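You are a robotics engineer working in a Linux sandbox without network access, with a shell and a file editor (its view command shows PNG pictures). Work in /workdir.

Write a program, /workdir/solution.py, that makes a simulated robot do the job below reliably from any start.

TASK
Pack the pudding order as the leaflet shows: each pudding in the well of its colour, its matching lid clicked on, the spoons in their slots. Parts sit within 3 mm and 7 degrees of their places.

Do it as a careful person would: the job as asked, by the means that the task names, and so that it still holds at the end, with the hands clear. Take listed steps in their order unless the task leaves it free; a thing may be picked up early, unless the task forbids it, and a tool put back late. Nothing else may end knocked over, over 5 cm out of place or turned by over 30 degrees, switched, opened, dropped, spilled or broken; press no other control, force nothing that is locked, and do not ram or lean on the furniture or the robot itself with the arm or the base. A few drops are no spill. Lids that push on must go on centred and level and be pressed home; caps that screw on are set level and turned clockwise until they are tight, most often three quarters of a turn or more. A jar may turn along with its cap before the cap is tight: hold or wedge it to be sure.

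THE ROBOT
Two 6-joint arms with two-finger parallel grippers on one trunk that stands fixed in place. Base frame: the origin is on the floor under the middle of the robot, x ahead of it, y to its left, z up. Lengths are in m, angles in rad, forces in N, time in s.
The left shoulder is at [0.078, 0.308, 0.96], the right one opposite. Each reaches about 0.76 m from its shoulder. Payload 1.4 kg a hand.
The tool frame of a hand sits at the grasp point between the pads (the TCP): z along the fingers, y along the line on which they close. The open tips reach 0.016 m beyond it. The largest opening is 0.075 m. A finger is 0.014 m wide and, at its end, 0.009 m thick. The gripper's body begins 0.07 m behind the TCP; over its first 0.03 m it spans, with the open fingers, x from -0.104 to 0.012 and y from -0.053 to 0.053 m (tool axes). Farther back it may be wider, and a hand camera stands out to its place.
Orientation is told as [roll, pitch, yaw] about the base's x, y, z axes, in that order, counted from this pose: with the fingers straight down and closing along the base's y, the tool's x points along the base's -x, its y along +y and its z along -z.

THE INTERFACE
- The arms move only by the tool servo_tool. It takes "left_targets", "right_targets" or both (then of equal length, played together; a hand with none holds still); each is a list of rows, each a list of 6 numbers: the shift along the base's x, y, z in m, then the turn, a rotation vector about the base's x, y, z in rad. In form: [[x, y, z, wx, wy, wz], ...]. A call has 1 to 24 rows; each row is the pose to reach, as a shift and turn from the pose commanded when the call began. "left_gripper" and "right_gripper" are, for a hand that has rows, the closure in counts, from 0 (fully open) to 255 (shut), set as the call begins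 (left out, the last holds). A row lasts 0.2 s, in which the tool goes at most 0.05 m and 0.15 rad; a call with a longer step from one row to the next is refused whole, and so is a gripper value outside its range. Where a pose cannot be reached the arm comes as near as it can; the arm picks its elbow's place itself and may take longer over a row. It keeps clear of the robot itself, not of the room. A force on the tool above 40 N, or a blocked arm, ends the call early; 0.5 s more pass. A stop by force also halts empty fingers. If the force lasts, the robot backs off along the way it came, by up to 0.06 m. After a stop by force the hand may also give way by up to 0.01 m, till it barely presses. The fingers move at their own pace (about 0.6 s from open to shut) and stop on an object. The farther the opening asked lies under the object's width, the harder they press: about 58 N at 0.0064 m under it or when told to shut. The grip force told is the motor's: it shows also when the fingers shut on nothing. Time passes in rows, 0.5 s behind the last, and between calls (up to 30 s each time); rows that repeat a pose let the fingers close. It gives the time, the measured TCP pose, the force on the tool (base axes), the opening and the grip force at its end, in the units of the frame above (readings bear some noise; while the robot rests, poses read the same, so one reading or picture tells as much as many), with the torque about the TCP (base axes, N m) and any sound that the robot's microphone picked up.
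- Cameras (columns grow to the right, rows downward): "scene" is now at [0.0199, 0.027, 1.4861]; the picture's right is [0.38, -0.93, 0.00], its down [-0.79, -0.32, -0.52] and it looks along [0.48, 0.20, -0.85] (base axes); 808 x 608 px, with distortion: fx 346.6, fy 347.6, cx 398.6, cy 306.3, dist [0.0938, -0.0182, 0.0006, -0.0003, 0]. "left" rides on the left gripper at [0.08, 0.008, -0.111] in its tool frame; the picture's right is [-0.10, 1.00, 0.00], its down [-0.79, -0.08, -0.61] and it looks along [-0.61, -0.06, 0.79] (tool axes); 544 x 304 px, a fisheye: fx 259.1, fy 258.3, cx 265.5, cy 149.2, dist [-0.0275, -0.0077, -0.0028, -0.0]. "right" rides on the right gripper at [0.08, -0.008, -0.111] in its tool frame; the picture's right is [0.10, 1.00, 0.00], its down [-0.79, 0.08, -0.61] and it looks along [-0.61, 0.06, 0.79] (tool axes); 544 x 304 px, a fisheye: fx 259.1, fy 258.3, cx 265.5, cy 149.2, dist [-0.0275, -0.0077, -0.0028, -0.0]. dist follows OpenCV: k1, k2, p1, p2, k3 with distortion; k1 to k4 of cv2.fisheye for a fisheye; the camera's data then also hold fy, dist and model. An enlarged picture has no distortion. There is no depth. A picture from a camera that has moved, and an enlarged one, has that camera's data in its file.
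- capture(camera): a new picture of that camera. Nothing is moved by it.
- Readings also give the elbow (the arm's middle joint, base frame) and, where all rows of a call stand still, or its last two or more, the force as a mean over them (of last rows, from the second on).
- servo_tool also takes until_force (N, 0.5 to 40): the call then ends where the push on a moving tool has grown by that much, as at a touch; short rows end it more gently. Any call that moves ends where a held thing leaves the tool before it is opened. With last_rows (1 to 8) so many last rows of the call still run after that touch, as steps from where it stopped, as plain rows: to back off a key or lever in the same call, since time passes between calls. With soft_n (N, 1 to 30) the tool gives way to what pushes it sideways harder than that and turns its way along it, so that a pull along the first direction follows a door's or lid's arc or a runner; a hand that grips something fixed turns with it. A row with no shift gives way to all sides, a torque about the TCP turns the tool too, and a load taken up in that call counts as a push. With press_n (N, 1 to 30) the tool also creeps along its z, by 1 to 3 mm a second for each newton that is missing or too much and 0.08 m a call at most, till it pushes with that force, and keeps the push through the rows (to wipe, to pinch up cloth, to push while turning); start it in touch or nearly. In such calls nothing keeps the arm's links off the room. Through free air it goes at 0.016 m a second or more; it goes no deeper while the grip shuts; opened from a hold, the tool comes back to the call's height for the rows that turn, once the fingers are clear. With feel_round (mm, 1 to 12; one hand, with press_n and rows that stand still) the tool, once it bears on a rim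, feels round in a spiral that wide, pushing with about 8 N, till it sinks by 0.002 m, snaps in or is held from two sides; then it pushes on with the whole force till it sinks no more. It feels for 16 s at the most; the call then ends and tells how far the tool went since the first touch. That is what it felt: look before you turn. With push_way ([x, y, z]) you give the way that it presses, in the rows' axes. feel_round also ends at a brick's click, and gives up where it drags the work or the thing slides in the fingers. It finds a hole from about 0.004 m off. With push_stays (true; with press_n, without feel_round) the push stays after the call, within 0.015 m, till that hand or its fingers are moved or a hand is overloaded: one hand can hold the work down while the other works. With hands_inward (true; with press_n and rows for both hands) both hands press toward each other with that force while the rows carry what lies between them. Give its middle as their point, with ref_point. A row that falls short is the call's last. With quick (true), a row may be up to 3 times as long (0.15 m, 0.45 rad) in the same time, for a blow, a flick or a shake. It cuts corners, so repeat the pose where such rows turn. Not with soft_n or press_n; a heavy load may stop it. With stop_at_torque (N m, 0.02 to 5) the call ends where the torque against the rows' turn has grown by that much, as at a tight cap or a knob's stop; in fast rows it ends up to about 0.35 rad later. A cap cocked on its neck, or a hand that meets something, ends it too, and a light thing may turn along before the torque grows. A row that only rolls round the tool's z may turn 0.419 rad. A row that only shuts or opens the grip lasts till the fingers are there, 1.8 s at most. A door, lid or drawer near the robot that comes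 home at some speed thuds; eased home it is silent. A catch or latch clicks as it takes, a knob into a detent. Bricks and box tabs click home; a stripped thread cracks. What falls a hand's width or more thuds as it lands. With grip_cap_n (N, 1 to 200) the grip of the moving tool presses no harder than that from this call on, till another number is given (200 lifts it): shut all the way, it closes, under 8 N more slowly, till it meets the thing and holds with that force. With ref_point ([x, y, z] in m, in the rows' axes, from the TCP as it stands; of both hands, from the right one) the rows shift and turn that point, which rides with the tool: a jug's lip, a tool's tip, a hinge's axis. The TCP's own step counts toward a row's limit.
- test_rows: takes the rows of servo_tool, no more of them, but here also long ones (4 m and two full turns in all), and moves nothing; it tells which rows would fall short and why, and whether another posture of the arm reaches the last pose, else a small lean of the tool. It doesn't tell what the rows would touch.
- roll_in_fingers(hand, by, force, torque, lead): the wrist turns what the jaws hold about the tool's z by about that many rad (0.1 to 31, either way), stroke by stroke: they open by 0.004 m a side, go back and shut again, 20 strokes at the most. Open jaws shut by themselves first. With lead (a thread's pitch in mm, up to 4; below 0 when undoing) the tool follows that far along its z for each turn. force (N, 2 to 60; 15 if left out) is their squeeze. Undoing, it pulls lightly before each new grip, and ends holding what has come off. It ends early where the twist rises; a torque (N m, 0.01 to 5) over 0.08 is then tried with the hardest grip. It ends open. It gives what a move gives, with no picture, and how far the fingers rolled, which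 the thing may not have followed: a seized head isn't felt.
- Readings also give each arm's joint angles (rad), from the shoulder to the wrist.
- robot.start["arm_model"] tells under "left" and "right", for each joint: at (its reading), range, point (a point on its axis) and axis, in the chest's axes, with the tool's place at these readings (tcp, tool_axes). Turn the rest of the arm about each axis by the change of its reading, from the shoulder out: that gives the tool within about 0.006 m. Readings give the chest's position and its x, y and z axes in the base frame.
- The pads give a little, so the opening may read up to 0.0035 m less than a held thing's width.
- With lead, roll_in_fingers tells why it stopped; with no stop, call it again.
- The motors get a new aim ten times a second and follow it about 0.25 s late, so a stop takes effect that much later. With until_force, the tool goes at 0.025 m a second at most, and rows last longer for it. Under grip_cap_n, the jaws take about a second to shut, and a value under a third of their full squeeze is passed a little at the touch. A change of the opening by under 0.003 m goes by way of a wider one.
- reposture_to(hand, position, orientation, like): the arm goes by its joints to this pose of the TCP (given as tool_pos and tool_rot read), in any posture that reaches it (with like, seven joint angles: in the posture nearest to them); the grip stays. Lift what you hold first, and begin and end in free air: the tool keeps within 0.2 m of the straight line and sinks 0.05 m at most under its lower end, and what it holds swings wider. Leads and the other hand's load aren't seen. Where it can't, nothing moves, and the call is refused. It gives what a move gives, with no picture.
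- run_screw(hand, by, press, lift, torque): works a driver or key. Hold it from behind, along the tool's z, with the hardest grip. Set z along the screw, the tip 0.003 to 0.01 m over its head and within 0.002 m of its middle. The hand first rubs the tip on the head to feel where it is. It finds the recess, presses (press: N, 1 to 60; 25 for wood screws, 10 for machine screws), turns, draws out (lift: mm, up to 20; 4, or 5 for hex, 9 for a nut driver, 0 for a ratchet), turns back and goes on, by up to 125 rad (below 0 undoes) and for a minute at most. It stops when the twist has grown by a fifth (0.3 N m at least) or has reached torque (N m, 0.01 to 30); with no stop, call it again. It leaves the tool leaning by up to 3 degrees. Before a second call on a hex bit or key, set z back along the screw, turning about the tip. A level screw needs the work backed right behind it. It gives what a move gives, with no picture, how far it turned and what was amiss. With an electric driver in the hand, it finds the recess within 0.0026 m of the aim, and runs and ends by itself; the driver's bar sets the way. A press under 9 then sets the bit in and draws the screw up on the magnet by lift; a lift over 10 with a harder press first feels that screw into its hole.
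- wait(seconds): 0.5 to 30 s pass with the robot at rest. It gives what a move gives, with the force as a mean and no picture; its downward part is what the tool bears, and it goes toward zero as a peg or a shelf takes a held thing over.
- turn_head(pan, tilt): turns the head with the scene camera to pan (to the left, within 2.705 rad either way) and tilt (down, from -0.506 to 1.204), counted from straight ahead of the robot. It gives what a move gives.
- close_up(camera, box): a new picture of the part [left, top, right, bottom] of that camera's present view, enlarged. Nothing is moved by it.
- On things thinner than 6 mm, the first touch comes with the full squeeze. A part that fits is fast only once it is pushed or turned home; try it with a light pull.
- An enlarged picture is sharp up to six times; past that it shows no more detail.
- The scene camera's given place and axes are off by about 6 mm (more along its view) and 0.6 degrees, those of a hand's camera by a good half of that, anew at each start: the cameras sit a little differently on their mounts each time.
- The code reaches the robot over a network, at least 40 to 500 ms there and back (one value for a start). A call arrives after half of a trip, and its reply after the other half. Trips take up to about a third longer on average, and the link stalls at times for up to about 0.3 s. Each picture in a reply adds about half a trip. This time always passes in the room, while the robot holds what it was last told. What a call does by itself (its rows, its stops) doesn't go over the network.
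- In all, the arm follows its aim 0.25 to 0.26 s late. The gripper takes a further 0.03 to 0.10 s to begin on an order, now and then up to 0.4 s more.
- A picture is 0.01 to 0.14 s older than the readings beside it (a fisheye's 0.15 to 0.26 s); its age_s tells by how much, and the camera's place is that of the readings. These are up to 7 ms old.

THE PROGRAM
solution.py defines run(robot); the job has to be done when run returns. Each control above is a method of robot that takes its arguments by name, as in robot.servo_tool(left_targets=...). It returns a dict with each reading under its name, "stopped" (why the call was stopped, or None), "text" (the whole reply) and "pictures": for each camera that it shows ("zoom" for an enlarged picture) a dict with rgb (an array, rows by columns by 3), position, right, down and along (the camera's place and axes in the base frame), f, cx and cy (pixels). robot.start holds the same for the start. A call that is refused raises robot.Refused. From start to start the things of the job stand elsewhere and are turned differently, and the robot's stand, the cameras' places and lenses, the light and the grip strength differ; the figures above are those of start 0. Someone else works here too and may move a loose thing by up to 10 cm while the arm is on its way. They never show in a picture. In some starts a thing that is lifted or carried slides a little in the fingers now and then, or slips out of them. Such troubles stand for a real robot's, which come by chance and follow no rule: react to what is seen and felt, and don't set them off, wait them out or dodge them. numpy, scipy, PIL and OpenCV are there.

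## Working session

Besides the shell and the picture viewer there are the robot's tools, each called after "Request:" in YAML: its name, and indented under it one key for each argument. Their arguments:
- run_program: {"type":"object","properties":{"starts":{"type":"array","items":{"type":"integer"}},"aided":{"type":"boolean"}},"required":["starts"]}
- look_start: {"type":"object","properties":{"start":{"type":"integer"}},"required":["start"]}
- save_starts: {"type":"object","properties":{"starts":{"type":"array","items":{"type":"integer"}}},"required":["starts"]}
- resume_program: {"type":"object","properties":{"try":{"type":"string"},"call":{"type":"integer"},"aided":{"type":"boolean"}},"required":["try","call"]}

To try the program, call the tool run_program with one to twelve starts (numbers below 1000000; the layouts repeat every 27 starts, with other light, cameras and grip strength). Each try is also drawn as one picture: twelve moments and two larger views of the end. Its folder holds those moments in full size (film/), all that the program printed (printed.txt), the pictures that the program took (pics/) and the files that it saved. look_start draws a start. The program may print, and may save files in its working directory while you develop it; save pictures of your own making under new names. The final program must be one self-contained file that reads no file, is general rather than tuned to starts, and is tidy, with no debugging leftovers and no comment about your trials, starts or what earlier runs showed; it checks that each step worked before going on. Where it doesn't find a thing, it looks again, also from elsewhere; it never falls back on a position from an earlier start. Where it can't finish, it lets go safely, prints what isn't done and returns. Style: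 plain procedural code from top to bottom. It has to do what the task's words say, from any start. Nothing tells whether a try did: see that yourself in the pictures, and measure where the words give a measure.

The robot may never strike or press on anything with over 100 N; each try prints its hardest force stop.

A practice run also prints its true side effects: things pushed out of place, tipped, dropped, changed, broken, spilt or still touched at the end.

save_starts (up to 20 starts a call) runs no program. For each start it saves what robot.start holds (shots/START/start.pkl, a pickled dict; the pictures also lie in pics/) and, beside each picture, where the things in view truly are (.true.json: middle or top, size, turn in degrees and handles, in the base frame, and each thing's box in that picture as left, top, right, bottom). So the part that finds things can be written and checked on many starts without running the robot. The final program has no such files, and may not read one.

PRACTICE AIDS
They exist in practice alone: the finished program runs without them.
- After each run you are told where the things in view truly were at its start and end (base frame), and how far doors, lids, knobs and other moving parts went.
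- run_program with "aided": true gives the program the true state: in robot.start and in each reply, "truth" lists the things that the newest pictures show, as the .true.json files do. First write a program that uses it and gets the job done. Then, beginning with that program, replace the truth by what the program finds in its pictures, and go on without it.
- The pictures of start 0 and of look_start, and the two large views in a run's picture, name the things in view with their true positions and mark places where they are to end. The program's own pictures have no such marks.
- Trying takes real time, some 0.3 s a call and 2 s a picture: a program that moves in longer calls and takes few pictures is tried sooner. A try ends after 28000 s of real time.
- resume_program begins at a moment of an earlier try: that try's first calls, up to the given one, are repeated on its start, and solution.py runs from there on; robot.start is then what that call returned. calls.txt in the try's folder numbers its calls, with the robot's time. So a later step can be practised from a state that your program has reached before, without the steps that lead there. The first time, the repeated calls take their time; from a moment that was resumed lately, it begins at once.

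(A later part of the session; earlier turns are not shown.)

```bash
cd /workdir && cp solution.py old/solution_047.py && cat tmp/sp_end.py; echo ------; cat dbg.py; echo ------; cat src/40_find.py
```

```text
import sys; sys.path.insert(0,'.')
from dev import *
import re
for d in sorted(sum([glob.glob(f'runs/{a}*') for a in sys.argv[1:]],[])):
    F=pickle.load(open(d+'/fits.pkl','rb')); S=[r for r in F if len(r['views'])==2 and r['views'][0]['camera'][1]=='scene']
    o=[]
    for k in range(4):
        n=('spoon',k); h=S[-1]['holder'].get(n); seq=[]
        for r in S:
            if r['holder'].get(n)==h and n in r['out']:
                P=r['out']; seq.append(1000*(seen_from(P[h],middle(P,n))-[0,0,FLOOR+0.0475]))
        seq=np.array(seq); o.append(f"s{h[1]} {seq[0][:2].round(1).tolist()}>{seq[-1].round(1).tolist()} sd{seq[:,:2].std(0).max():.1f}")
    print(d[5:],' | '.join(o).replace(', ',','))
------


# ================= DEV ONLY =================
import pickle, time, traceback, copy
LOG=open('say.txt','w'); FITS=[]; ST={'t':0,'pic':0,'world':None,'calls':0,'real':time.time()}
def say(*a): print(f"[{ST['calls']} {ST['t']:.0f}]",*a,file=LOG,flush=True)
def mm(v): return np.round(np.asarray(v)*1000,1).tolist()
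def dg(v): return np.round(np.degrees(v),1).tolist()
def nm(n): return f"{n[0]}:{n[1]}" if n else None
class Spy:
    def __init__(s,r): s.r=r; s.start=r.start; s.Refused=r.Refused
    def __getattr__(s,k):
        def call(**kw):
            ST['calls']+=1
            rep=getattr(s.r,k)(**kw)
            ST['t']=rep.get('time',ST['t'])
            if k=='close_up': ST['pic']+=1
            if 'truth' in rep and k=='close_up': ST['truth']=rep['truth']
            if k=='wait' and kw['seconds']>0.6: say('  wait',mm(rep['left_gripper_width']),mm(rep['right_gripper_width']),rep.get('heard'))
            if k=='servo_tool':
                a='left' if 'left_targets' in kw else 'right'; rows=np.array(kw[a+'_targets']); h=ST['world'][a]
                got=twist_between(h['reading'],read_pose(rep,a))
                ex={x:y for x,y in rep.items() if x not in s.start and 'mean' not in x and 'allow' not in x and x not in('truth',)}
                say('  servo',a[0],len(rows),'cmd',mm(rows[-1,:3]),dg(rows[-1,3:]),'miss',mm(got[:3]-rows[-1,:3]),dg(got[3:]-rows[-1,3:]),'F',rep[a+'_wrist_force'],'w',mm(rep[a+'_gripper_width']),rep[a+'_finger_force'],{x:y for x,y in kw.items() if 'targets' not in x} or '',rep['stopped'] or '',ex or '')
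            return rep
        return call
def wrap(name):
    def deco(f):
        old=globals()[name]; globals()[name]=lambda *a,**k: f(old,*a,**k)
    return deco
@wrap('new_world')
def _(old,*a): ST['world']=old(*a); return ST['world']
@wrap('close_up')
def _(old,*a): v=old(*a); v['id']=ST['pic']; return v
@wrap('fit')
def _(old,poses,views,names,movers,sweeps=()):
    sv=lambda v:{k:x for k,x in v.items() if k!='image'}
    rec=dict(holder=dict(ST['world']['holder']),call=ST['calls'],poses=dict(poses),views=[sv(v) for v in views],names=list(names),movers=copy.deepcopy(movers),sweeps=[(v['id'],list(g),s) for v,g,s in sweeps])
    out=old(poses,views,names,movers,sweeps); rec.update(out=out[0],support=out[1],truth=ST.get('truth'),reading={a:ST['world'][a]['reading'] for a in ARMS}); FITS.append(rec); ST['fit']=rec; ST['movers']=movers
    return out
def sup(rec,least=15): return ' '.join(f"{c[0]}/{n[0][:2]}{str(n[1])[:3]}={v[1]/v[0]:.2f}" for (c,n),v in rec['support'].items() if v[0]>least and (n[0] in PARTS or n[0]=='finger'))
@wrap('look')
def _(old,robot,world,arm,points,target=None,**k):
    held=world[arm]['holds']; g=world[arm]['grip']; out=old(robot,world,arm,points,target,**k); r=ST['fit']; H=('hand',arm)
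    d=twist_between(r['poses'][H],r['out'][H]); b=twist_between(world[arm]['reading'],world['poses'][H]); s=''
    if target in r['poses']: e=twist_between(r['poses'][target],r['out'][target]); s+=f" target {mm(e[:3])} {dg(e[3:])}"
    if held: e=twist_between(g,inverse(r['out'][H])@r['out'][held]); s+=f" inhand {mm(e[:3])} {dg(e[3:])}"
    fx=named(r['names'],*CARRIER,'stand')
    say('LOOK',f'fit{len(FITS)-1}',arm[0],nm(target),'ok' if out else 'FAIL','hand',mm(d[:3]),dg(d[3:]),'bias',mm(b[:3]),dg(b[3:]),s,'fix',[round(float(backing(r['support'],v['camera'][1],fx)),2) for v in r['views']],sup(r))
    return out
@wrap('calibrate_mount')
def _(old,robot,world,arm): old(robot,world,arm); say('MOUNT',f'fit{len(FITS)-1}',arm,mm(world[arm]['mount'][:3,3]),sup(ST['fit']))
@wrap('survey')
def _(old,robot,world):
    n=len(FITS); before=dict(world['poses']); out=old(robot,world); P=world['poses']; k=[i for i in range(n,len(FITS)) if len(FITS[i]['views'])==2][-1]; r=FITS[k]
    say('SURVEY',f'fit{k}','fits',len(FITS)-n,'carrier',round(backing(r['support'],'scene',named(P,'well','slot')),2),mm(twist_between(r['poses'][PLATE],P[PLATE])[:2]),sup(r),'unconfirmed',[nm(x) for x in ORDER if x not in out],'new',{nm(x):(mm(P[x][:2,3]),nm(world['holder'][x])) for x in out if x in P and x[0]!='stand' and (x not in before or length(P[x][:3,3]-before[x][:3,3])>0.005)})
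    pickle.dump(FITS,open('fits.pkl','wb')); return out
@wrap('seek')
def _(old,world,views,name):
    n=len(FITS); old(world,views,name); sh=sorted([(round(float(backing(r['support'],views[0]['camera'][1],[name])),2),n+i) for i,r in enumerate(FITS[n:])],reverse=True)
    say('  seek',nm(name),views[0]['camera'][1],len(sh),sh[:4],name in world['poses'])
@wrap('forget')
def _(old,world,name): say('FORGET',nm(name)); old(world,name)
@wrap('search_by_hand')
def _(old,robot,world,wanted): say('HANDSEARCH',wanted); old(robot,world,wanted)
def st(s): return (s['arm'][0],round(np.degrees(np.arccos(-s['grasp']['tool'][2,2]))),s['grasp']['width'],'spin',dg(heading(s['site']['pose']@s['turn']@s['grasp']['tool'])),'cost',round(s['cost'],1),nm(s['site']['holder']))
@wrap('pick')
def _(old,robot,world,name,s): say('PICK',nm(name),*st(s),mm(world['poses'][name][:3,3]),'real',round(time.time()-ST['real'])); return old(robot,world,name,s)
@wrap('put')
def _(old,robot,world,name,s): say('PUT',nm(name),*st(s)); return old(robot,world,name,s)
@wrap('draw_board')
def _(old,robot,world,plan):
    say('DRAW',nm(plan['name']),mm(plan['stroke']),round(plan['cost'],1))
    try: old(robot,world,plan)
    finally: P=world['poses']; say('DRAWN',mm(drift(P)),dg(heading(P[BOARD])-heading(P[TABLE])),'deck',mm(P[DECK][:2,3]))
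@wrap('fit_carrier')
def _(old,world,view,guess,span):
    ok=old(world,view,guess,span)
    if span==0.02: say('  carrier',ok,mm(twist_between(guess,world['poses'][PLATE])[:2]),mm(world['poses'][PLATE][:2,3]),dg(heading(world['poses'][PLATE])))
    return ok
@wrap('home_in')
def _(old,*a,**k): c=ST['calls']; o=old(*a,**k); say(' homed',mm(o),'in',ST['calls']-c); return o
@wrap('pack')
def _(old,robot,world,name,holder):
    try: old(robot,world,name,holder)
    finally:
        P=world['poses']; h=world['holder'].get(name); pickle.dump(FITS,open('fits.pkl','wb'))
        if h and h[0]!='hand': say(' SEAT',nm(name),nm(h),mm(middle(P,name)-middle({name:site_in(P,h)['pose']},name)),dg(lean(P[name])),name in world['done'])
_init=Setback.__init__
def _say(s,*a): say('RAISE',*a); Exception.__init__(s,*a)
Setback.__init__=_say
def guarded(old,robot):
    try: old(Spy(robot))
    except Exception: say(traceback.format_exc()); print(traceback.format_exc()[-200:])
    finally:
        say('END real',round(time.time()-ST['real']),'cpu',round(time.process_time())); pickle.dump(FITS,open('fits.pkl','wb')); pickle.dump(ST['world'],open('world.pkl','wb'))
wrap('run')(guarded)
------
# ---------------------------------------------------------------- finding things

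CONFIRMED, CLEAR = 0.6, 0.8


class Setback(Exception):
    """A step did not work out; the job goes on from a fresh look."""


def take_view(robot, world, camera, points):
    """A close-up with its camera's pose up to date. A hand's picture lags, so the hand first comes to rest."""
    if camera != "scene":
        take_readings(world, robot.wait(seconds=0.5))
    view = close_up(robot, world, camera, points)
    if camera == "scene":
        world["poses"]["camera", "scene"] = view["given"] @ world["scene error"]
    return view


def carrier_poses(plate):
    return {PLATE: plate, **{("well", flavour): plate @ pose_of([*place, 0]) for flavour, place in WELLS.items()},
            **{("slot", number): plate @ pose_of([*place, 0]) for number, place in enumerate(SLOTS)}}


def board_poses(board):
    return {BOARD: board, **{("stand", number): board @ pose_of([*place, 0]) for number, place in enumerate(STANDS)}}


def packed(world):
    """The parts that sit in the carrier."""
    return [name for name, holder in world["holder"].items() if holder and holder[0] in HOME.values()]


def carrier_guesses(poses, view):
    """Places where four spots differ from the middle between them as the wells' colours do from the pulp."""
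    cell, hub = 0.004, np.mean(list(WELLS.values()), 0)
    points = np.dstack(np.broadcast_arrays(*np.meshgrid(np.arange(0.1, 0.9, cell), np.arange(-0.7, 0.7, cell)), BOARD_Z + FLOOR))
    pixels = project(poses, view, points)
    colours, seen = cv2.GaussianBlur(np.log(colours_at(view, pixels)), (0, 0), 1.2), in_picture(view, pixels)
    guesses = []
    for yaw in np.radians(np.arange(-180, 180, 8)):
        misfit = np.where(seen, 0.0, np.inf)
        for flavour, place in WELLS.items():
            step = np.round(turn(UP * yaw)[:2, :2] @ (place - hub) / cell).astype(int)
            off = np.roll(colours, -step, (1, 0)) - colours - np.subtract(COLOURS["well", flavour], COLOURS[PLATE])
            misfit += ((off - 0.6 * off.mean(2, keepdims=True)) ** 2).sum(2)
        centre = points.reshape(-1, 3)[misfit.argmin()]
        guesses.append((misfit.min(), pose_of([*centre[:2], BOARD_Z]) @ spin(yaw) @ pose_of([*-hub, 0])))
    return [pose for _, pose in sorted(guesses, key=lambda guess: guess[0])[:4]]


def fit_carrier(world, view, guess, span):
    """Fit the carrier and the scene camera's error to a view; keep them if the picture bears them out."""
    poses = {**carrier_poses(guess), **world["poses"]}
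    group = named(poses, *CARRIER) + packed(world)
    poses.update({name: squared_up(guess @ inverse(poses[PLATE]) @ poses[name]) for name in group})
    unsure = (0.002, 0.002) if TABLE in poses else (0.007, 0.008)
    movers = [on_board_mover(poses, group, 0.03, 0.1), mover([view["camera"]], poses[view["camera"]], *unsure)]
    poses, support = fit(poses, [view], group, movers, [(view, group, span)] + [(view, group, 0.015)] * (span > 0.05))
    if backing(support, "scene", group) < 0.7:
        return False
    world["poses"].update(poses)
    world["scene error"] = inverse(view["given"]) @ poses[view["camera"]]
    return True


def find_carrier(robot, world):
    """Find the carrier by its colours or, if it has been moved, around its last place."""
    poses = world["poses"]
    for pan in (None, 0.4, -0.4, 0.0):
        if pan is not None:
            robot.turn_head(pan=pan, tilt=1.0)
        view = take_view(robot, world, "scene", placed(poses["camera", "scene"], [(-0.7, -0.5, 1), (0.7, 0.5, 1)]))
        guesses = [(guess, 0.025) for guess in carrier_guesses(poses, view)]
        guesses += [(poses[PLATE] @ spin(yaw), 0.11) for yaw in (0, 0.25, -0.25) if PLATE in poses and not pan]
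        if any(fit_carrier(world, view, *guess) for guess in guesses):
            view = take_view(robot, world, "scene", ball(middle(poses, PLATE), 0.16))
            if fit_carrier(world, view, poses[PLATE], 0.01):
                poses.setdefault(TABLE, poses[PLATE])
                return poses.update(board_poses(poses.get(BOARD, poses[PLATE])))
    raise Setback("the carrier is not found")


def hues(colours):
    red, green, blue = np.moveaxis(np.asarray(colours), -1, 0)
    return np.stack([red - green, (red + green) / 2 - blue, 0.13 * (red + green + blue)], -1)


def board_grid(poses, cell):
    """A grid of points on the board, and which of them lie clear of the carrier."""
    xs, ys = np.meshgrid(np.arange(*BOARD_X, cell), np.arange(*BOARD_Y, cell))
    points = placed(poses[BOARD], np.dstack([xs, ys, 0 * xs]))
    return points, distance_to("plate", seen_from(poses[PLATE], points) + UP * FLOOR) > 0


def has_flavour(poses, view, points, flavour):
    """At which points of a grid the view shows a flavour's colour, judged against the colour of the board."""
    grid, bare = board_grid(poses, 0.008)
    pixels = project(poses, view, grid)
    board = np.log(colours_at(view, pixels))[bare & in_picture(view, pixels)]
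    if len(board) < 50:
        return np.zeros(points.shape[:2], bool)
    white, pixels = np.median(board[board.sum(1) >= np.median(board.sum(1))], 0), project(poses, view, points)
    hue, samples = hues(np.log(colours_at(view, pixels)) - white), named(COLOURS, "cup", "lid")
    likeness = unit(hue) @ unit(hues([COLOURS[name] for name in samples])).T
    return ((np.array([name[1] for name in samples])[likeness.argmax(2)] == flavour)
            & (likeness.max(2) > 0.85) & (length(hue) > 0.22) & in_picture(view, pixels))


def coloured_spots(poses, view, name):
    """The middles of the largest patches of a part's colour over the board that no known thing accounts for."""
    cell, height = 0.002, 0.7 * HEIGHT[name[0]]
    points, mask = board_grid(poses, cell)
    points += height * UP
    mask &= has_flavour(poses, view, points, name[1])
    rays = points[mask] - poses[view["camera"]][:3, 3]
    mask[mask] = unobstructed(poses, view, points[mask] - rays * height / rays[:, 2:])
    mask = cv2.morphologyEx(np.pad(mask, 2).astype(np.uint8), cv2.MORPH_CLOSE, np.ones((3, 3)))
    depth, spots = cv2.distanceTransform(mask, cv2.DIST_L2, 3)[2:-2, 2:-2] * cell, []
    while depth.max() > 0.007 and len(spots) < 8:
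        spots.append(points.reshape(-1, 3)[depth.argmax()])
        depth[length(points - spots[-1]) < 0.045] = 0
    return spots


def colour_is_right(poses, view, name):
    """Whether most of what shows of a cup's or lid's top has the colour of its flavour."""
    points = placed(poses[name], [(x, y, 0.92 * HEIGHT[name[0]]) for radius in (0.008, 0.016) for x, y in outline(radius, count=16)])
    points = points[in_picture(view, project(poses, view, points)) & unobstructed(poses, view, points, name)]
    return len(points) > 3 and has_flavour(poses, view, points[None], name[1]).mean() > 0.5


def likely_sites(world, view, name):
    """Where a missing part may be: on a spot of its colour, or in a free holder that takes it."""
    poses, (kind, label) = world["poses"], name
    holders = {"spoon": named(poses, "stand", "slot"), "cup": named(poses, "well")}
    return ([site_on_board(spot) for spot in (coloured_spots(poses, view, name) if kind != "spoon" else ())]
            + [site_in(poses, holder) for holder in holders.get(kind, {("cup", label)} & world["done"])
               if holder not in world["holder"].values()])


def seek(world, views, name):
    """Try a missing part at each likely site, and note it at the one that the views bear out best."""
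    poses, best = world["poses"], 0.7
    for view, site in [(view, site) for view in views for site in likely_sites(world, view, name)]:
        tried, loose = {**poses, name: site["pose"]}, not site["holder"]
        movers = [on_board_mover(tried, [name], 0.03) if loose else part_mover(tried, name, site["holder"], True),
                  mover([view["camera"]], poses[view["camera"]], 0.003 if loose else 0.001, 1e-4)]
        tried, support = fit(tried, [view], [name], movers, [(view, [name], 0.03)] * loose)
        share = backing(support, view["camera"][1], [name])
        if share > best and (name[0] == "spoon" or colour_is_right(tried, view, name)):
            best, poses[name], world["holder"][name] = share, tried[name], site["holder"]
        if best > 0.9:
            break


def part_mover(poses, name, holder, may_sit_high=False):
    """A mover for a part or stand that may be a little off its known pose."""
    if holder is None:
        return on_board_mover(poses, [name], 0.001 if name[0] == "stand" else 0.004)
    if holder[0] == "hand":
        return mover([name], poses[holder], (0.004, 0.002, 0.004), (0.015, 0.06, 0.015))
    return mover([name], poses[name], (0.001, 0.001, 0.003 if may_sit_high else 0.0005), 0.02)


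def part_movers(world, names, target=None):
    return [part_mover(world["poses"], name, world["holder"].get(name), name == target) for name in named(names, "stand", *PARTS)]


def adopt(world, poses, support, cameras, names):
    """Keep the fitted poses of the things that a camera confirmed, and tell which these are."""
    confirmed = [name for name in names if max(backing(support, camera, [name]) for camera in cameras) > CONFIRMED]
    world["poses"].update({name: poses[name] for name in confirmed})
    return confirmed


def survey(robot, world):
    """Check the whole board with the scene camera, and seek what is plainly gone. Gives the parts that are seen."""
    poses, camera = world["poses"], ("camera", "scene")
    halves = [[(x, y, z) for x in BOARD_X for y in (end, -0.1 * end) for z in (0, 0.06)] for end in BOARD_Y]
    for _ in range(3):
        if BOARD in poses:
            views = [take_view(robot, world, "scene", placed(poses[BOARD], half)) for half in halves]
            names, group = named(poses, *CARRIER, "stand", *PARTS), named(poses, *CARRIER) + packed(world)
            movers = [mover([camera], poses[camera], 0.003, 0.004), on_board_mover(poses, group, 0.002, 0.01)]
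            fitted, support = fit(poses, views, names, movers + part_movers(world, names))
            if backing(support, "scene", group) > 0.7:
                break
        find_carrier(robot, world)
    else:
        raise Setback("the carrier is not seen clearly")
    poses.update({name: fitted[name] for name in [camera, *group]})
    world["scene error"] = inverse(views[0]["given"]) @ poses[camera]
    seen = adopt(world, fitted, support, ["scene"], named(names, "stand", *PARTS))
    world["hidden"].difference_update(seen)
    for name in set(named(names, *PARTS)).difference(world["hidden"], world["holder"].values()):
        if support["scene", name][0] > 30 and backing(support, "scene", [name]) < (0.35 if name in world["done"] else 0.5):
            forget(world, name)
    missing = [name for name in ORDER if name not in poses]
    for name in sorted(missing, key=lambda part: part[0]) * 2:
        if name not in poses:
            seek(world, views, name)
    return seen + [name for name in missing if name in poses]


def calibrate_mount(robot, world, arm):
    """Find where the hand's camera truly sits from the outline of the open fingertips."""
    poses, hand, tips = world["poses"], world[arm], fingers(arm)
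    view = take_view(robot, world, arm, np.vstack([ball(poses[name][:3, 3], 0.03) for name in tips]))
    near = {name: poses[name] for name in [view["camera"], *tips]}
    near, support = fit(near, [view], tips, [mover([view["camera"]], near[view["camera"]], 0.004, 0.005)], [(view, tips, 0.014)])
    if min(backing(support, arm, [name]) for name in tips) > 0.7:
        hand["mount"] = inverse(poses["hand", arm]) @ near[view["camera"]]
        refresh(world)


def in_sight(poses, arm, name):
    """Whether more than a sliver of a thing is in the hand camera's free line of sight."""
    return unobstructed(poses, {"camera": ("camera", arm)}, placed(poses[name], edges_of(name)[:, 0]), name).mean() > 0.3


def look(robot, world, arm, points, target=None):
    """Fit the hand, what it holds and the things around these points. Gives the things that were confirmed."""
    hand, held, poses = world[arm], [world[arm]["holds"]] * bool(world[arm]["holds"]), world["poses"]
    around = [name for name in named(poses, *CARRIER, "stand", *PARTS)
              if name not in held and length(middle(poses, name) - np.mean(points, 0)) < 0.25]
    others = [name for name in around if name != target]
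    riding = [("hand", arm), ("camera", arm), *fingers(arm), *held]
    # The hand's camera sees a spoon edge on, and little of the board when the hand is nearly level.
    with_scene = named([target, *held] if target else held, "spoon") or poses["hand", arm][2, 2] > -0.65
    best = (-np.inf,)
    for shift, tilt in np.outer((1, 3), doubt(world, arm)):
        span = min(0.05, 2 * (shift + 0.2 * tilt))
        views = [take_view(robot, world, arm, np.vstack([ball(point, span) for point in points]))]
        if with_scene:
            views.append(take_view(robot, world, "scene", ball(np.mean(points, 0), 0.09)))
        sweeps = [(view, around, reach) for view, reach in zip(views, (span, 0.005))] + [(view, held, 0.012) for view in views]
        if target in named(around, *PARTS) and world["holder"][target] is None:
            sweeps.append((views[0], [target], 0.012))
        for count in sorted({0, len(views), len(sweeps)}, reverse=True):
            movers = [mover(riding, poses["hand", arm], shift, tilt), mover([("camera", "scene")], poses["camera", "scene"], 0.002, 0.003)]
            fitted, support = fit(poses, views, around + held, movers + part_movers(world, around + held, target), sweeps[:count])
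            best = max(best, (sum(found - 0.5 * sought for sought, found in support.values()), fitted, support), key=lambda one: one[0])
            if min(backing(support, arm, group) for group in (around, held or around, [target] if target else around)) > CLEAR:
                break
        _, fitted, support = best
        if max(backing(support, arm, others), backing(support, arm, around)) > CONFIRMED:
            learn_error(world, arm, fitted["hand", arm])
            confirmed = adopt(world, fitted, support, [arm, "scene"], around + held)
            if hand["holds"] in confirmed:
                hand["grip"] = inverse(fitted["hand", arm]) @ fitted[hand["holds"]]
            refresh(world)
            return confirmed
    return []
```

```bash
cd /workdir && cat src/30_see.py; cat harness.py | head -80; tail -22 runs/047_start390/calls.txt; ls runs/047_start390/pics | tail -30 | tr '\n' ' '
```

```text
# ---------------------------------------------------------------- pictures

def camera_pose(picture):
    return squared_up(pose_of(picture["position"], np.array([picture["right"], picture["down"], picture["along"]]).T))


def close_up(robot, world, camera, points):
    """An enlarged picture that takes in these points, as far as the camera can see them."""
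    lens, name = robot.start["pictures"][camera], ("camera", camera)
    size, centre = np.array(lens["rgb"].shape[1::-1]), np.array([lens["cx"], lens["cy"]])
    local = seen_from(world["poses"][name], points)
    flat = np.clip(local[:, :2] / np.maximum(local[:, 2:], 0.01), -1.4, 1.4)

    def raw_pixels(spots):
        radius = length(spots)
        bent = np.arctan(radius) if lens["model"] == "fisheye" else radius
        bent = bent * (1 + lens["dist"][0] * bent ** 2 + lens["dist"][1] * bent ** 4)
        return centre + lens["f"] * unit(spots) * bent[:, None]

    low, high = flat.min(0), flat.max(0)
    aim, half = (low + high) / 2, np.maximum((high - low) / 2, 0.1)
    if camera != "scene":
        # A hand's close-up is a square as wide as its box, so a wider box also sees farther up and down.
        aim[1] = np.clip(aim[1], -0.5, 0.5)
        half = np.array([max(half[0], aim[1] - low[1], high[1] - aim[1]), 0.08])
    corners = raw_pixels(aim + half * np.array([(-1, -1), (1, -1), (1, 1), (-1, 1)]))
    box = np.r_[np.clip(corners.min(0), 0, size - 24), np.clip(corners.max(0), 24, size)]
    picture = robot.close_up(camera=camera, box=box.round().astype(int).tolist())["pictures"]["zoom"]
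    return {"camera": name, "given": camera_pose(picture), "f": picture["f"],
            "centre": np.array([picture["cx"], picture["cy"]]),
            "image": cv2.GaussianBlur(picture["rgb"].astype(np.float32) + 8, (0, 0), 0.8)}


def ball(centre, radius):
    return centre + radius * np.vstack([np.eye(3), -np.eye(3)])


def project(poses, view, points):
    local = seen_from(poses[view["camera"]], points)
    return view["f"] * local[..., :2] / np.maximum(local[..., 2:], 1e-3) + view["centre"]


def in_picture(view, pixels, border=4):
    return ((pixels > border) & (pixels < np.array(view["image"].shape[1::-1]) - 1 - border)).all(-1)


def colours_at(view, pixels):
    pixels = pixels.astype(np.float32)
    return cv2.remap(view["image"], pixels[..., 0], pixels[..., 1], cv2.INTER_LINEAR, borderMode=cv2.BORDER_REPLICATE)


def unobstructed(poses, view, points, owner=None):
    """Which points no known thing hides from the camera."""
    rays = poses[view["camera"]][:3, 3] - points
    at_deck_level = points + rays * np.clip((DECK_Z - 0.002 - points[:, 2:]) / np.maximum(rays[:, 2:], 1e-3), 0, 1)
    far, rays, free = length(rays), unit(rays), distance_to("deck", at_deck_level) > 0
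    for name in named(poses, *PARTS, "well", "slot", "stand", "finger"):
        if name == owner and name[0] != "well":
            continue
        offsets = middle(poses, name) - points
        radius = {"finger": 0.075, "slot": 0.021, "stand": 0.02, "well": 0.036}.get(name[0], 0.048)
        closest = np.clip((offsets * rays).sum(1), 0, far)
        near = free & (length(offsets - rays * closest[:, None]) < radius)
        if near.any():
            steps = closest[near, None] + np.arange(-radius, radius, 0.0025)
            steps = np.clip(steps, 0.005 if name == owner else 0.001, far[near, None])
            passed = points[near, None] + steps[..., None] * rays[near, None]
            free[near] = ~blocks_view(name, seen_from(poses[name], passed)).any(1)
    return free


def visible_edges(poses, view, name):
    edges = edges_of(name)
    to_camera = seen_from(poses[name], poses[view["camera"]][:3, 3]) - edges[:, 0]
    edges = edges[((edges[:, 2] * to_camera).sum(1) > 0) & ((edges[:, 3] * to_camera).sum(1) <= 0)
                  & (np.abs((edges[:, 1] * unit(to_camera)).sum(1)) < 0.97)]
    edges = edges[in_picture(view, project(poses, view, placed(poses[name], edges[:, 0])))]
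    return edges[unobstructed(poses, view, placed(poses[name], edges[:, 0]), name)]


def edges_in_picture(poses, view, name, edges):
    """The pixels of edge samples, and the unit normals that point to their left."""
    pixels = project(poses, view, placed(poses[name], edges[:, 0]))
    along = unit(project(poses, view, placed(poses[name], edges[:, 0] + 1e-4 * edges[:, 1])) - pixels)
    return pixels, along[:, ::-1] * (1, -1)


def contrast(steps, cues):
    """How well colour steps (samples, ..., 3) speak for an edge: best if they follow the samples' cues."""
    anyway = np.where(cues.any(1), 0.35, 0.7).reshape(-1, *[1] * (steps.ndim - 2))
    return np.maximum(np.einsum("n...c,nc->n...", steps, cues), anyway * length(steps))


# ---------------------------------------------------------------- fitting
# A mover is a group of things that may be off together, by about so much along and about a frame's axes.
# A match ties edge samples of one thing to the places where one view may show them: for each sample a
# pixel, a normal, and a few offsets along that normal, each with a merit from 0 to 1.


def mover(names, frame, shift, tilt):
    return {"names": list(names), "frame": squared_up(frame), "moved": np.zeros(6),
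            "sigma": np.r_[np.ones(3) * shift, np.ones(3) * tilt]}


def on_board_mover(poses, names, shift, yaw=1e-4):
    return mover(names, pose_of(middle(poses, names[0])), (shift, shift, 0.0002), (0.002, 0.002, yaw))


def nearby_edges(poses, view, name, reach):
    """Match each visible sample to the best edges that lie within that distance of it."""
    edges = visible_edges(poses, view, name)
    if not len(edges):
        return []
    pixels, normals = edges_in_picture(poses, view, name, edges)
    scale = view["f"] / seen_from(poses[view["camera"]], placed(poses[name], edges[:, 0]))[:, 2].mean()
    grain = max(1.0, 0.0003 * scale)
    count = max(6, int(2 * reach * scale / grain)) + 2
    offsets = np.arange(-count, count + 1) / 2
    line = pixels[:, None] + grain * offsets[:, None] * normals[:, None]
    profile = sum(colours_at(view, line + slide * grain * normals[:, None, ::-1] * (1, -1)) for slide in (-1.5, 0, 1.5))
    strength = contrast(2 * (profile[:, 2:] - profile[:, :-2]) / (profile[:, 2:] + profile[:, :-2] + 60), edges[:, 4])
    before, here, after = strength[:, :-2], strength[:, 1:-1], strength[:, 2:]
    merits = np.where((here >= before) & (here > after), np.tanh(np.maximum(here - 0.012, 0) / 0.06), 0)
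    offsets = offsets[2:-2] + (0.25 * (before - after) / np.minimum(before - 2 * here + after, -1e-6)).clip(-0.5, 0.5)
    best = np.arange(len(edges))[:, None], np.argsort(-merits)[:, :5]
    return [{"view": view, "name": name, "points": edges[:, 0], "pixels": pixels, "normals": normals / grain,
             "offsets": offsets[best], "merits": merits[best]}]


def swept_edges(poses, view, names, span):
    """Match these things' edges as one pattern, which may lie up to span away across the line of sight."""
    shown = {name: visible_edges(poses, view, name) for name in names}
    stride = 1 + sum(map(len, shown.values())) // 220
    shown = {name: edges[::stride] for name, edges in shown.items() if len(edges)}
    if not shown:
        return []
    points = np.vstack([placed(poses[name], edges[:, 0]) for name, edges in shown.items()])
    cues = np.vstack([edges[:, 4] for edges in shown.values()]).astype(np.float32)

    # Look at the pattern square on, at one pixel a millimetre.
    eye = poses[view["camera"]]
    sight = unit(seen_from(eye, points)).mean(0)
    distance = np.median(length(points - eye[:3, 3]))
    aimed = turn(unit(np.cross(UP, sight)) * np.arccos(unit(sight)[2]))
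    frontal = {"camera": "frontal", "f": 1000 * distance, "centre": np.zeros(2)}
    posed = {**poses, "frontal": eye @ pose_of(axes=aimed)}
    spots, normals = map(np.vstack, zip(*(edges_in_picture(posed, frontal, *item) for item in shown.items())))

    def original(pixels):
        rays = np.dstack([pixels, np.full(pixels.shape[:2], frontal["f"])]) @ aimed.T
        return view["f"] * rays[..., :2] / np.maximum(rays[..., 2:], 1) + view["centre"]

    steps = int(1000 * span)
    spots = np.clip(spots, -400, 400)
    corner = np.floor(1.2 * spots.min(0).clip(max=0) - steps - 0.2 * np.abs(spots).max() - 2)
    size = 1.2 * spots.max(0).clip(min=0) + steps + 0.2 * np.abs(spots).max() + 3 - corner
    grid = np.dstack(np.meshgrid(np.arange(size[0]), np.arange(size[1]))) + corner
    smooth = {"image": cv2.GaussianBlur(view["image"], (0, 0), 0.5 * view["f"] / frontal["f"])}
    image = cv2.GaussianBlur(np.log(colours_at(smooth, original(grid))), (0, 0), 0.8)
    slopes = [np.lib.stride_tricks.sliding_window_view(slope, (2 * steps + 1, 2 * steps + 1), (0, 1))
              for slope in np.gradient(image, axis=(1, 0))]
    shifts = np.arange(-steps, steps + 1)
    likely = 1 - 0.2 * (shifts ** 2 + shifts[:, None] ** 2) / steps ** 2

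    # A wide pattern is also tried a little turned, nearer and farther.
    extent = np.sqrt((spots ** 2).sum(1).mean())
    count = min(2, int(extent * span / distance / 3))
    variants = np.arange(-count, count + 1) * 0.2 * span / distance / max(count, 1)
    best = (-np.inf,)
    for roll, scale in itertools.product(2 * variants, 1 + variants):
        tried = scale * spots @ turn(UP * roll)[:2, :2]
        columns, rows = np.clip(np.round(tried - corner - steps).astype(int), 0, np.array(slopes[0].shape[1::-1]) - 1).T
        across = sum(slope[rows, columns] * normal[:, None, None, None]
                     for slope, normal in zip(slopes, normals.T.astype(np.float32)))
        score = np.tanh(contrast(np.moveaxis(across, 1, -1), cues) / 0.04).mean(0) * likely
        row, column = np.unravel_index(score.argmax(), score.shape)
        best = max(best, (score.max(), (tried + (shifts[column], shifts[row])).tolist()))
    targets = np.split(original(np.array([best[1]]))[0], np.cumsum([len(edges) for edges in shown.values()]))
    return [{"view": view, "name": name, "points": edges[:, 0], "pixels": pixels, "normals": np.tile(way, (len(edges), 1)),
             "offsets": np.zeros((len(edges), 1)), "merits": np.full((len(edges), 1), 0.1)}
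            for (name, edges), pixels in zip(shown.items(), targets) for way in np.eye(2)]


def misfits(poses, movers, match):
    """How far a match's samples lie from their edges, and how that changes as each mover goes by one sigma."""
    view, normals = match["view"], match["normals"]
    points = placed(poses[match["name"]], match["points"])
    local = seen_from(poses[view["camera"]], points)
    errors = ((project(poses, view, points) - match["pixels"]) * normals).sum(1)[:, None] - match["offsets"]
    pulls = view["f"] / local[:, 2:] * np.c_[normals, -(normals * local[:, :2]).sum(1) / local[:, 2]]
    pulls = pulls @ poses[view["camera"]][:3, :3].T
    slopes = np.zeros((len(points), len(movers), 6))
    for number, one in enumerate(movers):
        if moves(one, match):
            axes, origin = one["frame"][:3, :3], one["frame"][:3, 3]
            slopes[:, number] = moves(one, match) * np.c_[pulls @ axes, np.cross(points - origin, pulls) @ axes] * one["sigma"]
    return errors, slopes.reshape(len(points), -1), match["merits"]


def moves(one, match):
    return (match["name"] in one["names"]) - (match["view"]["camera"] in one["names"])


def settle(poses, movers, matches, tolerances, tries=1):
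    """Move the movers, as little as their sigmas suggest, so that the matches agree. Edges that run close
    together are easily mistaken for each other, so the best of several tries from scattered guesses counts."""
    rows = [misfits(poses, movers, match) for match in matches if any(moves(one, match) for one in movers)]
    if not rows:
        return
    errors, slopes, merits = map(np.vstack, zip(*rows))
    moved, prior = np.concatenate([one["moved"] for one in movers]), np.eye(slopes.shape[1])
    scatter = np.linalg.cholesky(np.linalg.inv(prior / 2 + slopes.T @ slopes / len(slopes) / 36))
    steps = np.random.default_rng(0).normal(size=(tries, len(moved))) @ scatter.T * (np.arange(tries) > 0)[:, None]
    for tolerance in tolerances:
        off = errors + (steps @ slopes.T)[..., None]
        agreement = merits / (1 + (off / tolerance) ** 2) ** 2
        weights = (agreement * (agreement == agreement.max(2, keepdims=True))) / 4
        normal = prior + (slopes.T * weights.sum(2)[:, None]) @ slopes
        steps -= np.linalg.solve(normal, ((weights * off).sum(2) @ slopes + steps + moved)[..., None])[..., 0]
    best = steps[(agreement.max(2).sum(1) / 4 - ((steps + moved) ** 2).sum(1) / 2).argmax()]
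    for one, step in zip(movers, best.reshape(-1, 6)):
        frame = one["frame"] @ pose_of((step * one["sigma"])[:3], turn((step * one["sigma"])[3:]))
        for name in one["names"]:
            poses[name] = frame @ inverse(one["frame"]) @ poses[name]
        one["frame"], one["moved"] = frame, one["moved"] + step


def fit(poses, views, names, movers, sweeps=()):
    """Fit these things to the views. Each sweep (view, names, span) first finds some of them roughly.
    Gives the new poses and, for each camera and thing, how many edge samples should show and how many do."""
    def matched(reach):
        return [match for view in views for name in names for match in nearby_edges(poses, view, name, reach)]

    poses, rough = dict(poses), []
    for view, group, span in sweeps:
        rough = [match for match in rough if match["view"] is not view or match["name"] not in group]
        rough += swept_edges(poses, view, group, span)
        for _ in range(2):
            settle(poses, movers, rough, [np.inf])
    for reach, tries in ((0.007, 120), (0.0035, 40)):
        matches = matched(reach)
        for one in movers:
            settle(poses, [one], matches, (6, 4, 3, 2, 1.5, 1.5), tries)
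    matches = matched(0.0012)
    for _ in range(2):
        settle(poses, movers, matches, (2, 1.5, 1.5))
    support = {(view["camera"][1], name): np.zeros(2) for view in views for name in names}
    for match in matches:
        errors, _, merits = misfits(poses, movers, match)
        support[match["view"]["camera"][1], match["name"]] += len(merits), ((np.abs(errors) < 1.2) & (merits > 0)).any(1).sum()
    return poses, support


def backing(support, camera, names):
    """The share of these things' edge samples that a camera confirmed; small samples count for less."""
    expected, confirmed = sum((support.get((camera, name), 0) for name in names), np.zeros(2))
    return confirmed / max(expected, 0.5 * expected + 12)


"""convergence from perturbed guesses, and false support.  harness.py runs stride [k=v ...]"""
import dev
from dev import *
for x in sys.argv[3:]:
    if '=' in x: setattr(dev,x.split('=')[0],eval(x.split('=')[1]))
L=[(k,i) for k in sys.argv[1].split(',') for i,r in enumerate(fits(k)) if any(v['camera'][1]!='scene' for v in r['views']) and r['names'][0][0]!='finger' and not (k=='10' and i>168 and i%3)][::int(sys.argv[2])]
import shelve
def total(s): return sum(v[1]-0.3*v[0] for v in s.values())
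def best_ref(k,i,r,sw):
    f=f'tmp/ref/{k}_{i}.pkl'
    if os.path.exists(f): return pickle.load(open(f,'rb'))
    o=max([fit(r['poses'],r['views'],r['names'],copy.deepcopy(r['movers']),x) for x in (sw,sw[:1],[])],key=lambda o:total(o[1])); pickle.dump(o,open(f,'wb')); return o
rng=np.random.default_rng(1); bad=n=soft=0; TS={}; FS={}; t0=time.time(); errs=[]
for k,i in L:
    r=load(k,i); H=r['movers'][0]['names'][0]; arm=H[1]; by={v['id']:v for v in r['views']}; sw=[(by[j],g,s) for j,g,s in r['sweeps']]
    held=[x for x in r['movers'][0]['names'] if x[0] in PARTS]
    if 'nohs' in sys.argv: sw=[x for x in sw if not set(x[1])&set(held)]
    P0,s0=best_ref(k,i,r,sw); v=r['views'][0]
    aim=placed(P0[H],[0,0,0.04]); free=[x for x in r['names'] if x not in held and s0[arm,x][0]>30]
    if not free: continue
    tgt=min(free,key=lambda x:length(middle(P0,x)-aim))
    for x in r['names']:
        if s0[arm,x][0]>30: TS.setdefault(x[0]+('H' if x in held else ''),[]).append(backing(s0,arm,[x]))
    def rel(P): return np.r_[seen_from(P[H],middle(P,tgt)),seen_from(P[H],P[held[0]][:3,3]) if held else np.zeros(3)]
    rng=np.random.default_rng(i)
    for t in range(2):
        P=dict(P0); mv=copy.deepcopy(r['movers']); tw=rng.normal(size=6)*np.repeat([0.003,0.008],3); D=nudged(P[H],tw)@inverse(P[H])
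        for x in mv[0]['names']: P[x]=D@P[x]
        mv[0]['frame']=P[H]
        if held:
            D=P[H]@nudged(np.eye(4),rng.normal(size=6)*[.003,.001,.003,.01,.06,.01])@inverse(P[H]); P[held[0]]=D@P[held[0]]
            for m in mv[1:]:
                if m['names']==held: m['frame']=P[H]
        P1,s1=fit(P,r['views'],r['names'],mv,sw); e=rel(P1)-rel(P0); n+=1; errs.append((length(e[:3]),length(e[3:])))
        if total(s1)>total(s0)+15: pickle.dump((P1,s1),open(f'tmp/ref/{k}_{i}.pkl','wb'))
        worse=min(backing(s1,arm,[x])-backing(s0,arm,[x]) for x in [tgt]+held)<-0.1
        soft+=max(errs[-1])>0.001 and not worse
        if max(errs[-1])>0.001 and worse:
            bad+=1; print(k,i,tgt,held,np.round(e*1000,1),'sup',[(round(float(backing(s0,arm,[x])),2),round(float(backing(s1,arm,[x])),2)) for x in [tgt]+held],flush=True)
    # false support: a part put at a wrong place
    for x in [y for y in free+held if y[0] in PARTS][:2*('stats' in sys.argv)]:
        P=dict(P0); a=rng.uniform(0,6.3); P[x]=shifted(P[x],np.array([np.cos(a),np.sin(a),0])*rng.uniform(0.02,0.04))
        P1,s1=fit(P,[v],[x],[mover([x],P[x],0.003,0.03)])
        if s1[arm,x][0]>30: FS.setdefault(x[0],[]).append(backing(s1,arm,[x]))
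print('bad',bad,'soft',soft,'of',n,'median err',np.round(np.median(errs,0)*1000,2),'time',round(time.time()-t0))
for k,x in TS.items() if 'stats' in sys.argv else (): print('true',k,len(x),np.round(np.percentile(x,[0,3,10,50]),2))
for k,x in FS.items(): print('false',k,len(x),np.round(np.percentile(x,[50,90,97,100]),2))
409 898.6 s servo_tool
410 902.1 s servo_tool
411 903.4 s wait
412 903.6 s close_up
413 906.7 s servo_tool
414 908.4 s servo_tool
415 909.8 s servo_tool
416 914.9 s servo_tool
417 916.4 s servo_tool
418 917.7 s wait
419 918.0 s close_up
420 920.9 s servo_tool
421 922.0 s servo_tool
422 923.6 s servo_tool
423 924.7 s servo_tool
424 925.9 s servo_tool
425 927.6 s servo_tool
426 928.9 s wait
427 929.1 s close_up
428 934.3 s servo_tool
429 934.5 s close_up
430 934.9 s close_up
400_zoom.json 400_zoom.png 407_zoom.json 407_zoom.png 419_zoom.json 419_zoom.png 422_zoom.json 422_zoom.png 423_zoom.json 423_zoom.png 429_zoom.json 429_zoom.png 435_zoom.json 435_zoom.png 442_zoom.json 442_zoom.png 445_zoom.json 445_zoom.png 446_zoom.json 446_zoom.png 451_zoom.json 451_zoom.png 458_zoom.json 458_zoom.png 466_zoom.json 466_zoom.png 468_zoom.json 468_zoom.png 469_zoom.json 469_zoom.png 
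```

```bash
cd /workdir && cat dev.py | head -40; cat runs/047_start390/pics/469_zoom.json; echo; python3 tmp/sp_end.py 045 041 2>&1 | head -20; sed -n '/^def new_world/,/^def /p' src/35_arm.py
```

```text
"""offline helpers"""
import glob, pickle, json, sys, time
import numpy as np, cv2
from mont import mont
exec(compile(''.join(open(f).read() for f in sorted(glob.glob('src/*.py'))),'all','exec'))
def as_view(p,cam):
    return {"camera":("camera",cam),"given":camera_pose(p),"f":p["f"],"centre":np.array([p["cx"],p["cy"]]),"image":cv2.GaussianBlur(p["rgb"].astype(np.float32)+8,(0,0),0.8),"rgb":p["rgb"]}
def undist(p,cam,f,size,aim=(0,0)):
    c=np.array(size)/2-f*np.array(aim); x,y=np.meshgrid((np.arange(size[0])-c[0])/f,(np.arange(size[1])-c[1])/f); r=np.hypot(x,y)+1e-9
    b=np.arctan(r) if p['model']=='fisheye' else r; b=b*(1+p['dist'][0]*b*b+p['dist'][1]*b**4)
    im=cv2.remap(p['rgb'],(p['cx']+p['f']*x/r*b).astype('f4'),(p['cy']+p['fy']*y/r*b).astype('f4'),cv2.INTER_CUBIC)
    return as_view({**p,'rgb':im,'f':f,'cx':c[0],'cy':c[1]},cam)
def overlay(poses,view,names,k=2):
    im=cv2.resize(view['rgb'] if 'rgb' in view else np.clip(view['image']-8,0,255).astype('u1'),None,fx=k,fy=k,interpolation=cv2.INTER_CUBIC)
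    for n in names:
        for m in nearby_edges(poses,view,n,0.001):
            good=((np.abs(m['offsets'])<1.2)&(m['merits']>0)).any(1)
            for u,g in zip(m['pixels'],good): cv2.circle(im,tuple(np.round((u+.5)*k-.5).astype(int).tolist()),2 if k>=2 else 1,(0,255,255) if g else (255,0,0),-1)
    return im
def read_pose(r,a): return pose_of(r[a+'_tool_pos'],Rotation.from_euler('xyz',r[a+'_tool_rot']).as_matrix()@POINTING_DOWN)
import os
def rundir(k):
    k=str(k)
    if k.startswith('runs'): return k
    q=k.split('.'); return sorted(glob.glob(f'runs/{int(q[0]):03d}_'+(f'start{q[1]}' if len(q)>1 else '*')))[0]
_c={}
def fits(k):
    if k not in _c: _c[k]=pickle.load(open(rundir(k)+'/fits.pkl','rb'))
    return _c[k]
def load(k,i):
    r=dict(fits(k)[i]); Z=sorted(glob.glob(rundir(k)+'/pics/*_zoom.png'),key=lambda f:int(os.path.basename(f).split('_')[0])); V=[]
    for v in r['views']:
        rgb=cv2.imread(Z[v['id']-1])[...,::-1].copy(); V.append({**v,'rgb':rgb,'image':cv2.GaussianBlur(rgb.astype(np.float32)+8,(0,0),0.8)})
    r['views']=V
    def nrm(p):
        u,_,vt=np.linalg.svd(p[:3,:3]); return pose_of(p[:3,3],u@vt if np.abs(p[:3,:3]@p[:3,:3].T-np.eye(3)).max()<0.3 else spin(heading(p))[:3,:3])
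    r['poses']={k:nrm(p) for k,p in r['poses'].items()}; r['out']={k:nrm(p) for k,p in r['out'].items()}
    r['movers']=[{**m,'frame':nrm(m['frame'])} for m in r['movers']]
    return r
import copy
{"position": [0.0203, 0.009, 1.482], "right": [0.1335, -0.9911, 0.0], "down": [-0.876, -0.118, -0.4677], "along": [0.4635, 0.0624, -0.8839], "f": 1142.6, "cx": 451.4, "cy": 561.6, "age_s": 0.033}
041_start246 s0 [0.5,0.5]>[0.0,-0.5,0.2] sd0.3 | s2 [-1.9,0.2]>[-1.4,0.3,0.1] sd0.2 | s3 [0.8,-0.4]>[1.3,-0.5,0.1] sd0.1 | s1 [-0.4,-1.0]>[-0.6,-1.1,0.2] sd0.2
041_start255 s2 [1.2,0.4]>[-1.6,0.3,-0.0] sd1.1 | s3 [-0.6,0.3]>[0.3,0.4,0.3] sd0.9 | s0 [2.6,0.6]>[0.4,-0.4,0.0] sd0.6 | s1 [2.6,0.6]>[2.4,0.4,-0.0] sd0.6
041_start284 s2 [1.0,0.3]>[-1.5,0.1,0.0] sd1.3 | s1 [0.9,-0.5]>[-1.5,-0.8,-0.2] sd1.3 | s0 [0.7,-0.4]>[-1.6,-0.6,0.1] sd1.2 | s3 [0.6,-0.2]>[1.5,-0.8,-0.3] sd0.3
041_start288 s0 [0.6,0.4]>[0.0,0.0,0.6] sd0.3 | s1 [0.6,0.4]>[0.3,0.3,0.2] sd0.3 | s2 [1.2,0.2]>[0.0,0.1,0.2] sd0.4 | s3 [-1.5,-0.3]>[-1.8,-0.5,-0.2] sd0.3
041_start309 s2 [-1.2,-0.3]>[-1.5,-0.3,-0.1] sd0.2 | s3 [0.1,0.3]>[0.6,0.5,0.1] sd0.1 | s0 [2.2,0.7]>[2.4,0.7,0.1] sd0.1 | s1 [0.8,-0.1]>[-1.5,0.6,-0.0] sd1.2
041_start336 s1 [0.8,-0.4]>[0.7,0.5,-0.0] sd0.4 | s2 [0.7,-0.2]>[-1.6,-0.2,-0.1] sd1.1 | s3 [-0.8,0.2]>[-0.0,0.6,0.1] sd0.2 | s0 [2.3,0.2]>[-0.1,-0.1,0.1] sd1.3
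045_start284 s2 [-1.6,0.3]>[-1.1,0.4,0.1] sd0.2 | s1 [0.0,-0.2]>[0.3,-0.4,0.1] sd0.1 | s0 [-1.4,0.5]>[-1.6,0.3,0.2] sd0.2 | s3 [0.8,-0.5]>[-1.4,-0.7,-0.4] sd1.1
045_start327 s0 [0.6,0.4]>[0.9,0.4,0.1] sd0.1 | s2 [0.1,-0.7]>[0.3,-0.8,0.1] sd0.1 | s3 [0.9,0.2]>[1.1,0.2,0.1] sd0.1 | s1 [0.5,-0.2]>[0.5,-0.2,-0.5] sd0.0
def new_world(start):
    """All that is known of the room. "holder" tells what a part sits in or on, and "hidden" holds the parts
    that are out of the scene camera's sight."""
    world = {"poses": {DECK: np.eye(4), ("camera", "scene"): camera_pose(start["pictures"]["scene"])},
             "holder": {}, "done": set(), "snapped": set(), "hidden": set(), "failed": [],
             "scene error": np.eye(4), "pulls": 0}
    for arm in ARMS:
        world["poses"]["base", arm] = pose_of(ARM_BASE[arm])
        mount = inverse(read_pose(start, arm)) @ camera_pose(start["pictures"][arm])
        world[arm] = {"mount": mount, "calibrated": False, "normal": np.eye(12), "pull": np.zeros(12),
                      "rest": np.zeros(6), "seen at": np.eye(4), "holds": None, "grip": None}
    take_readings(world, start)
    return world
```

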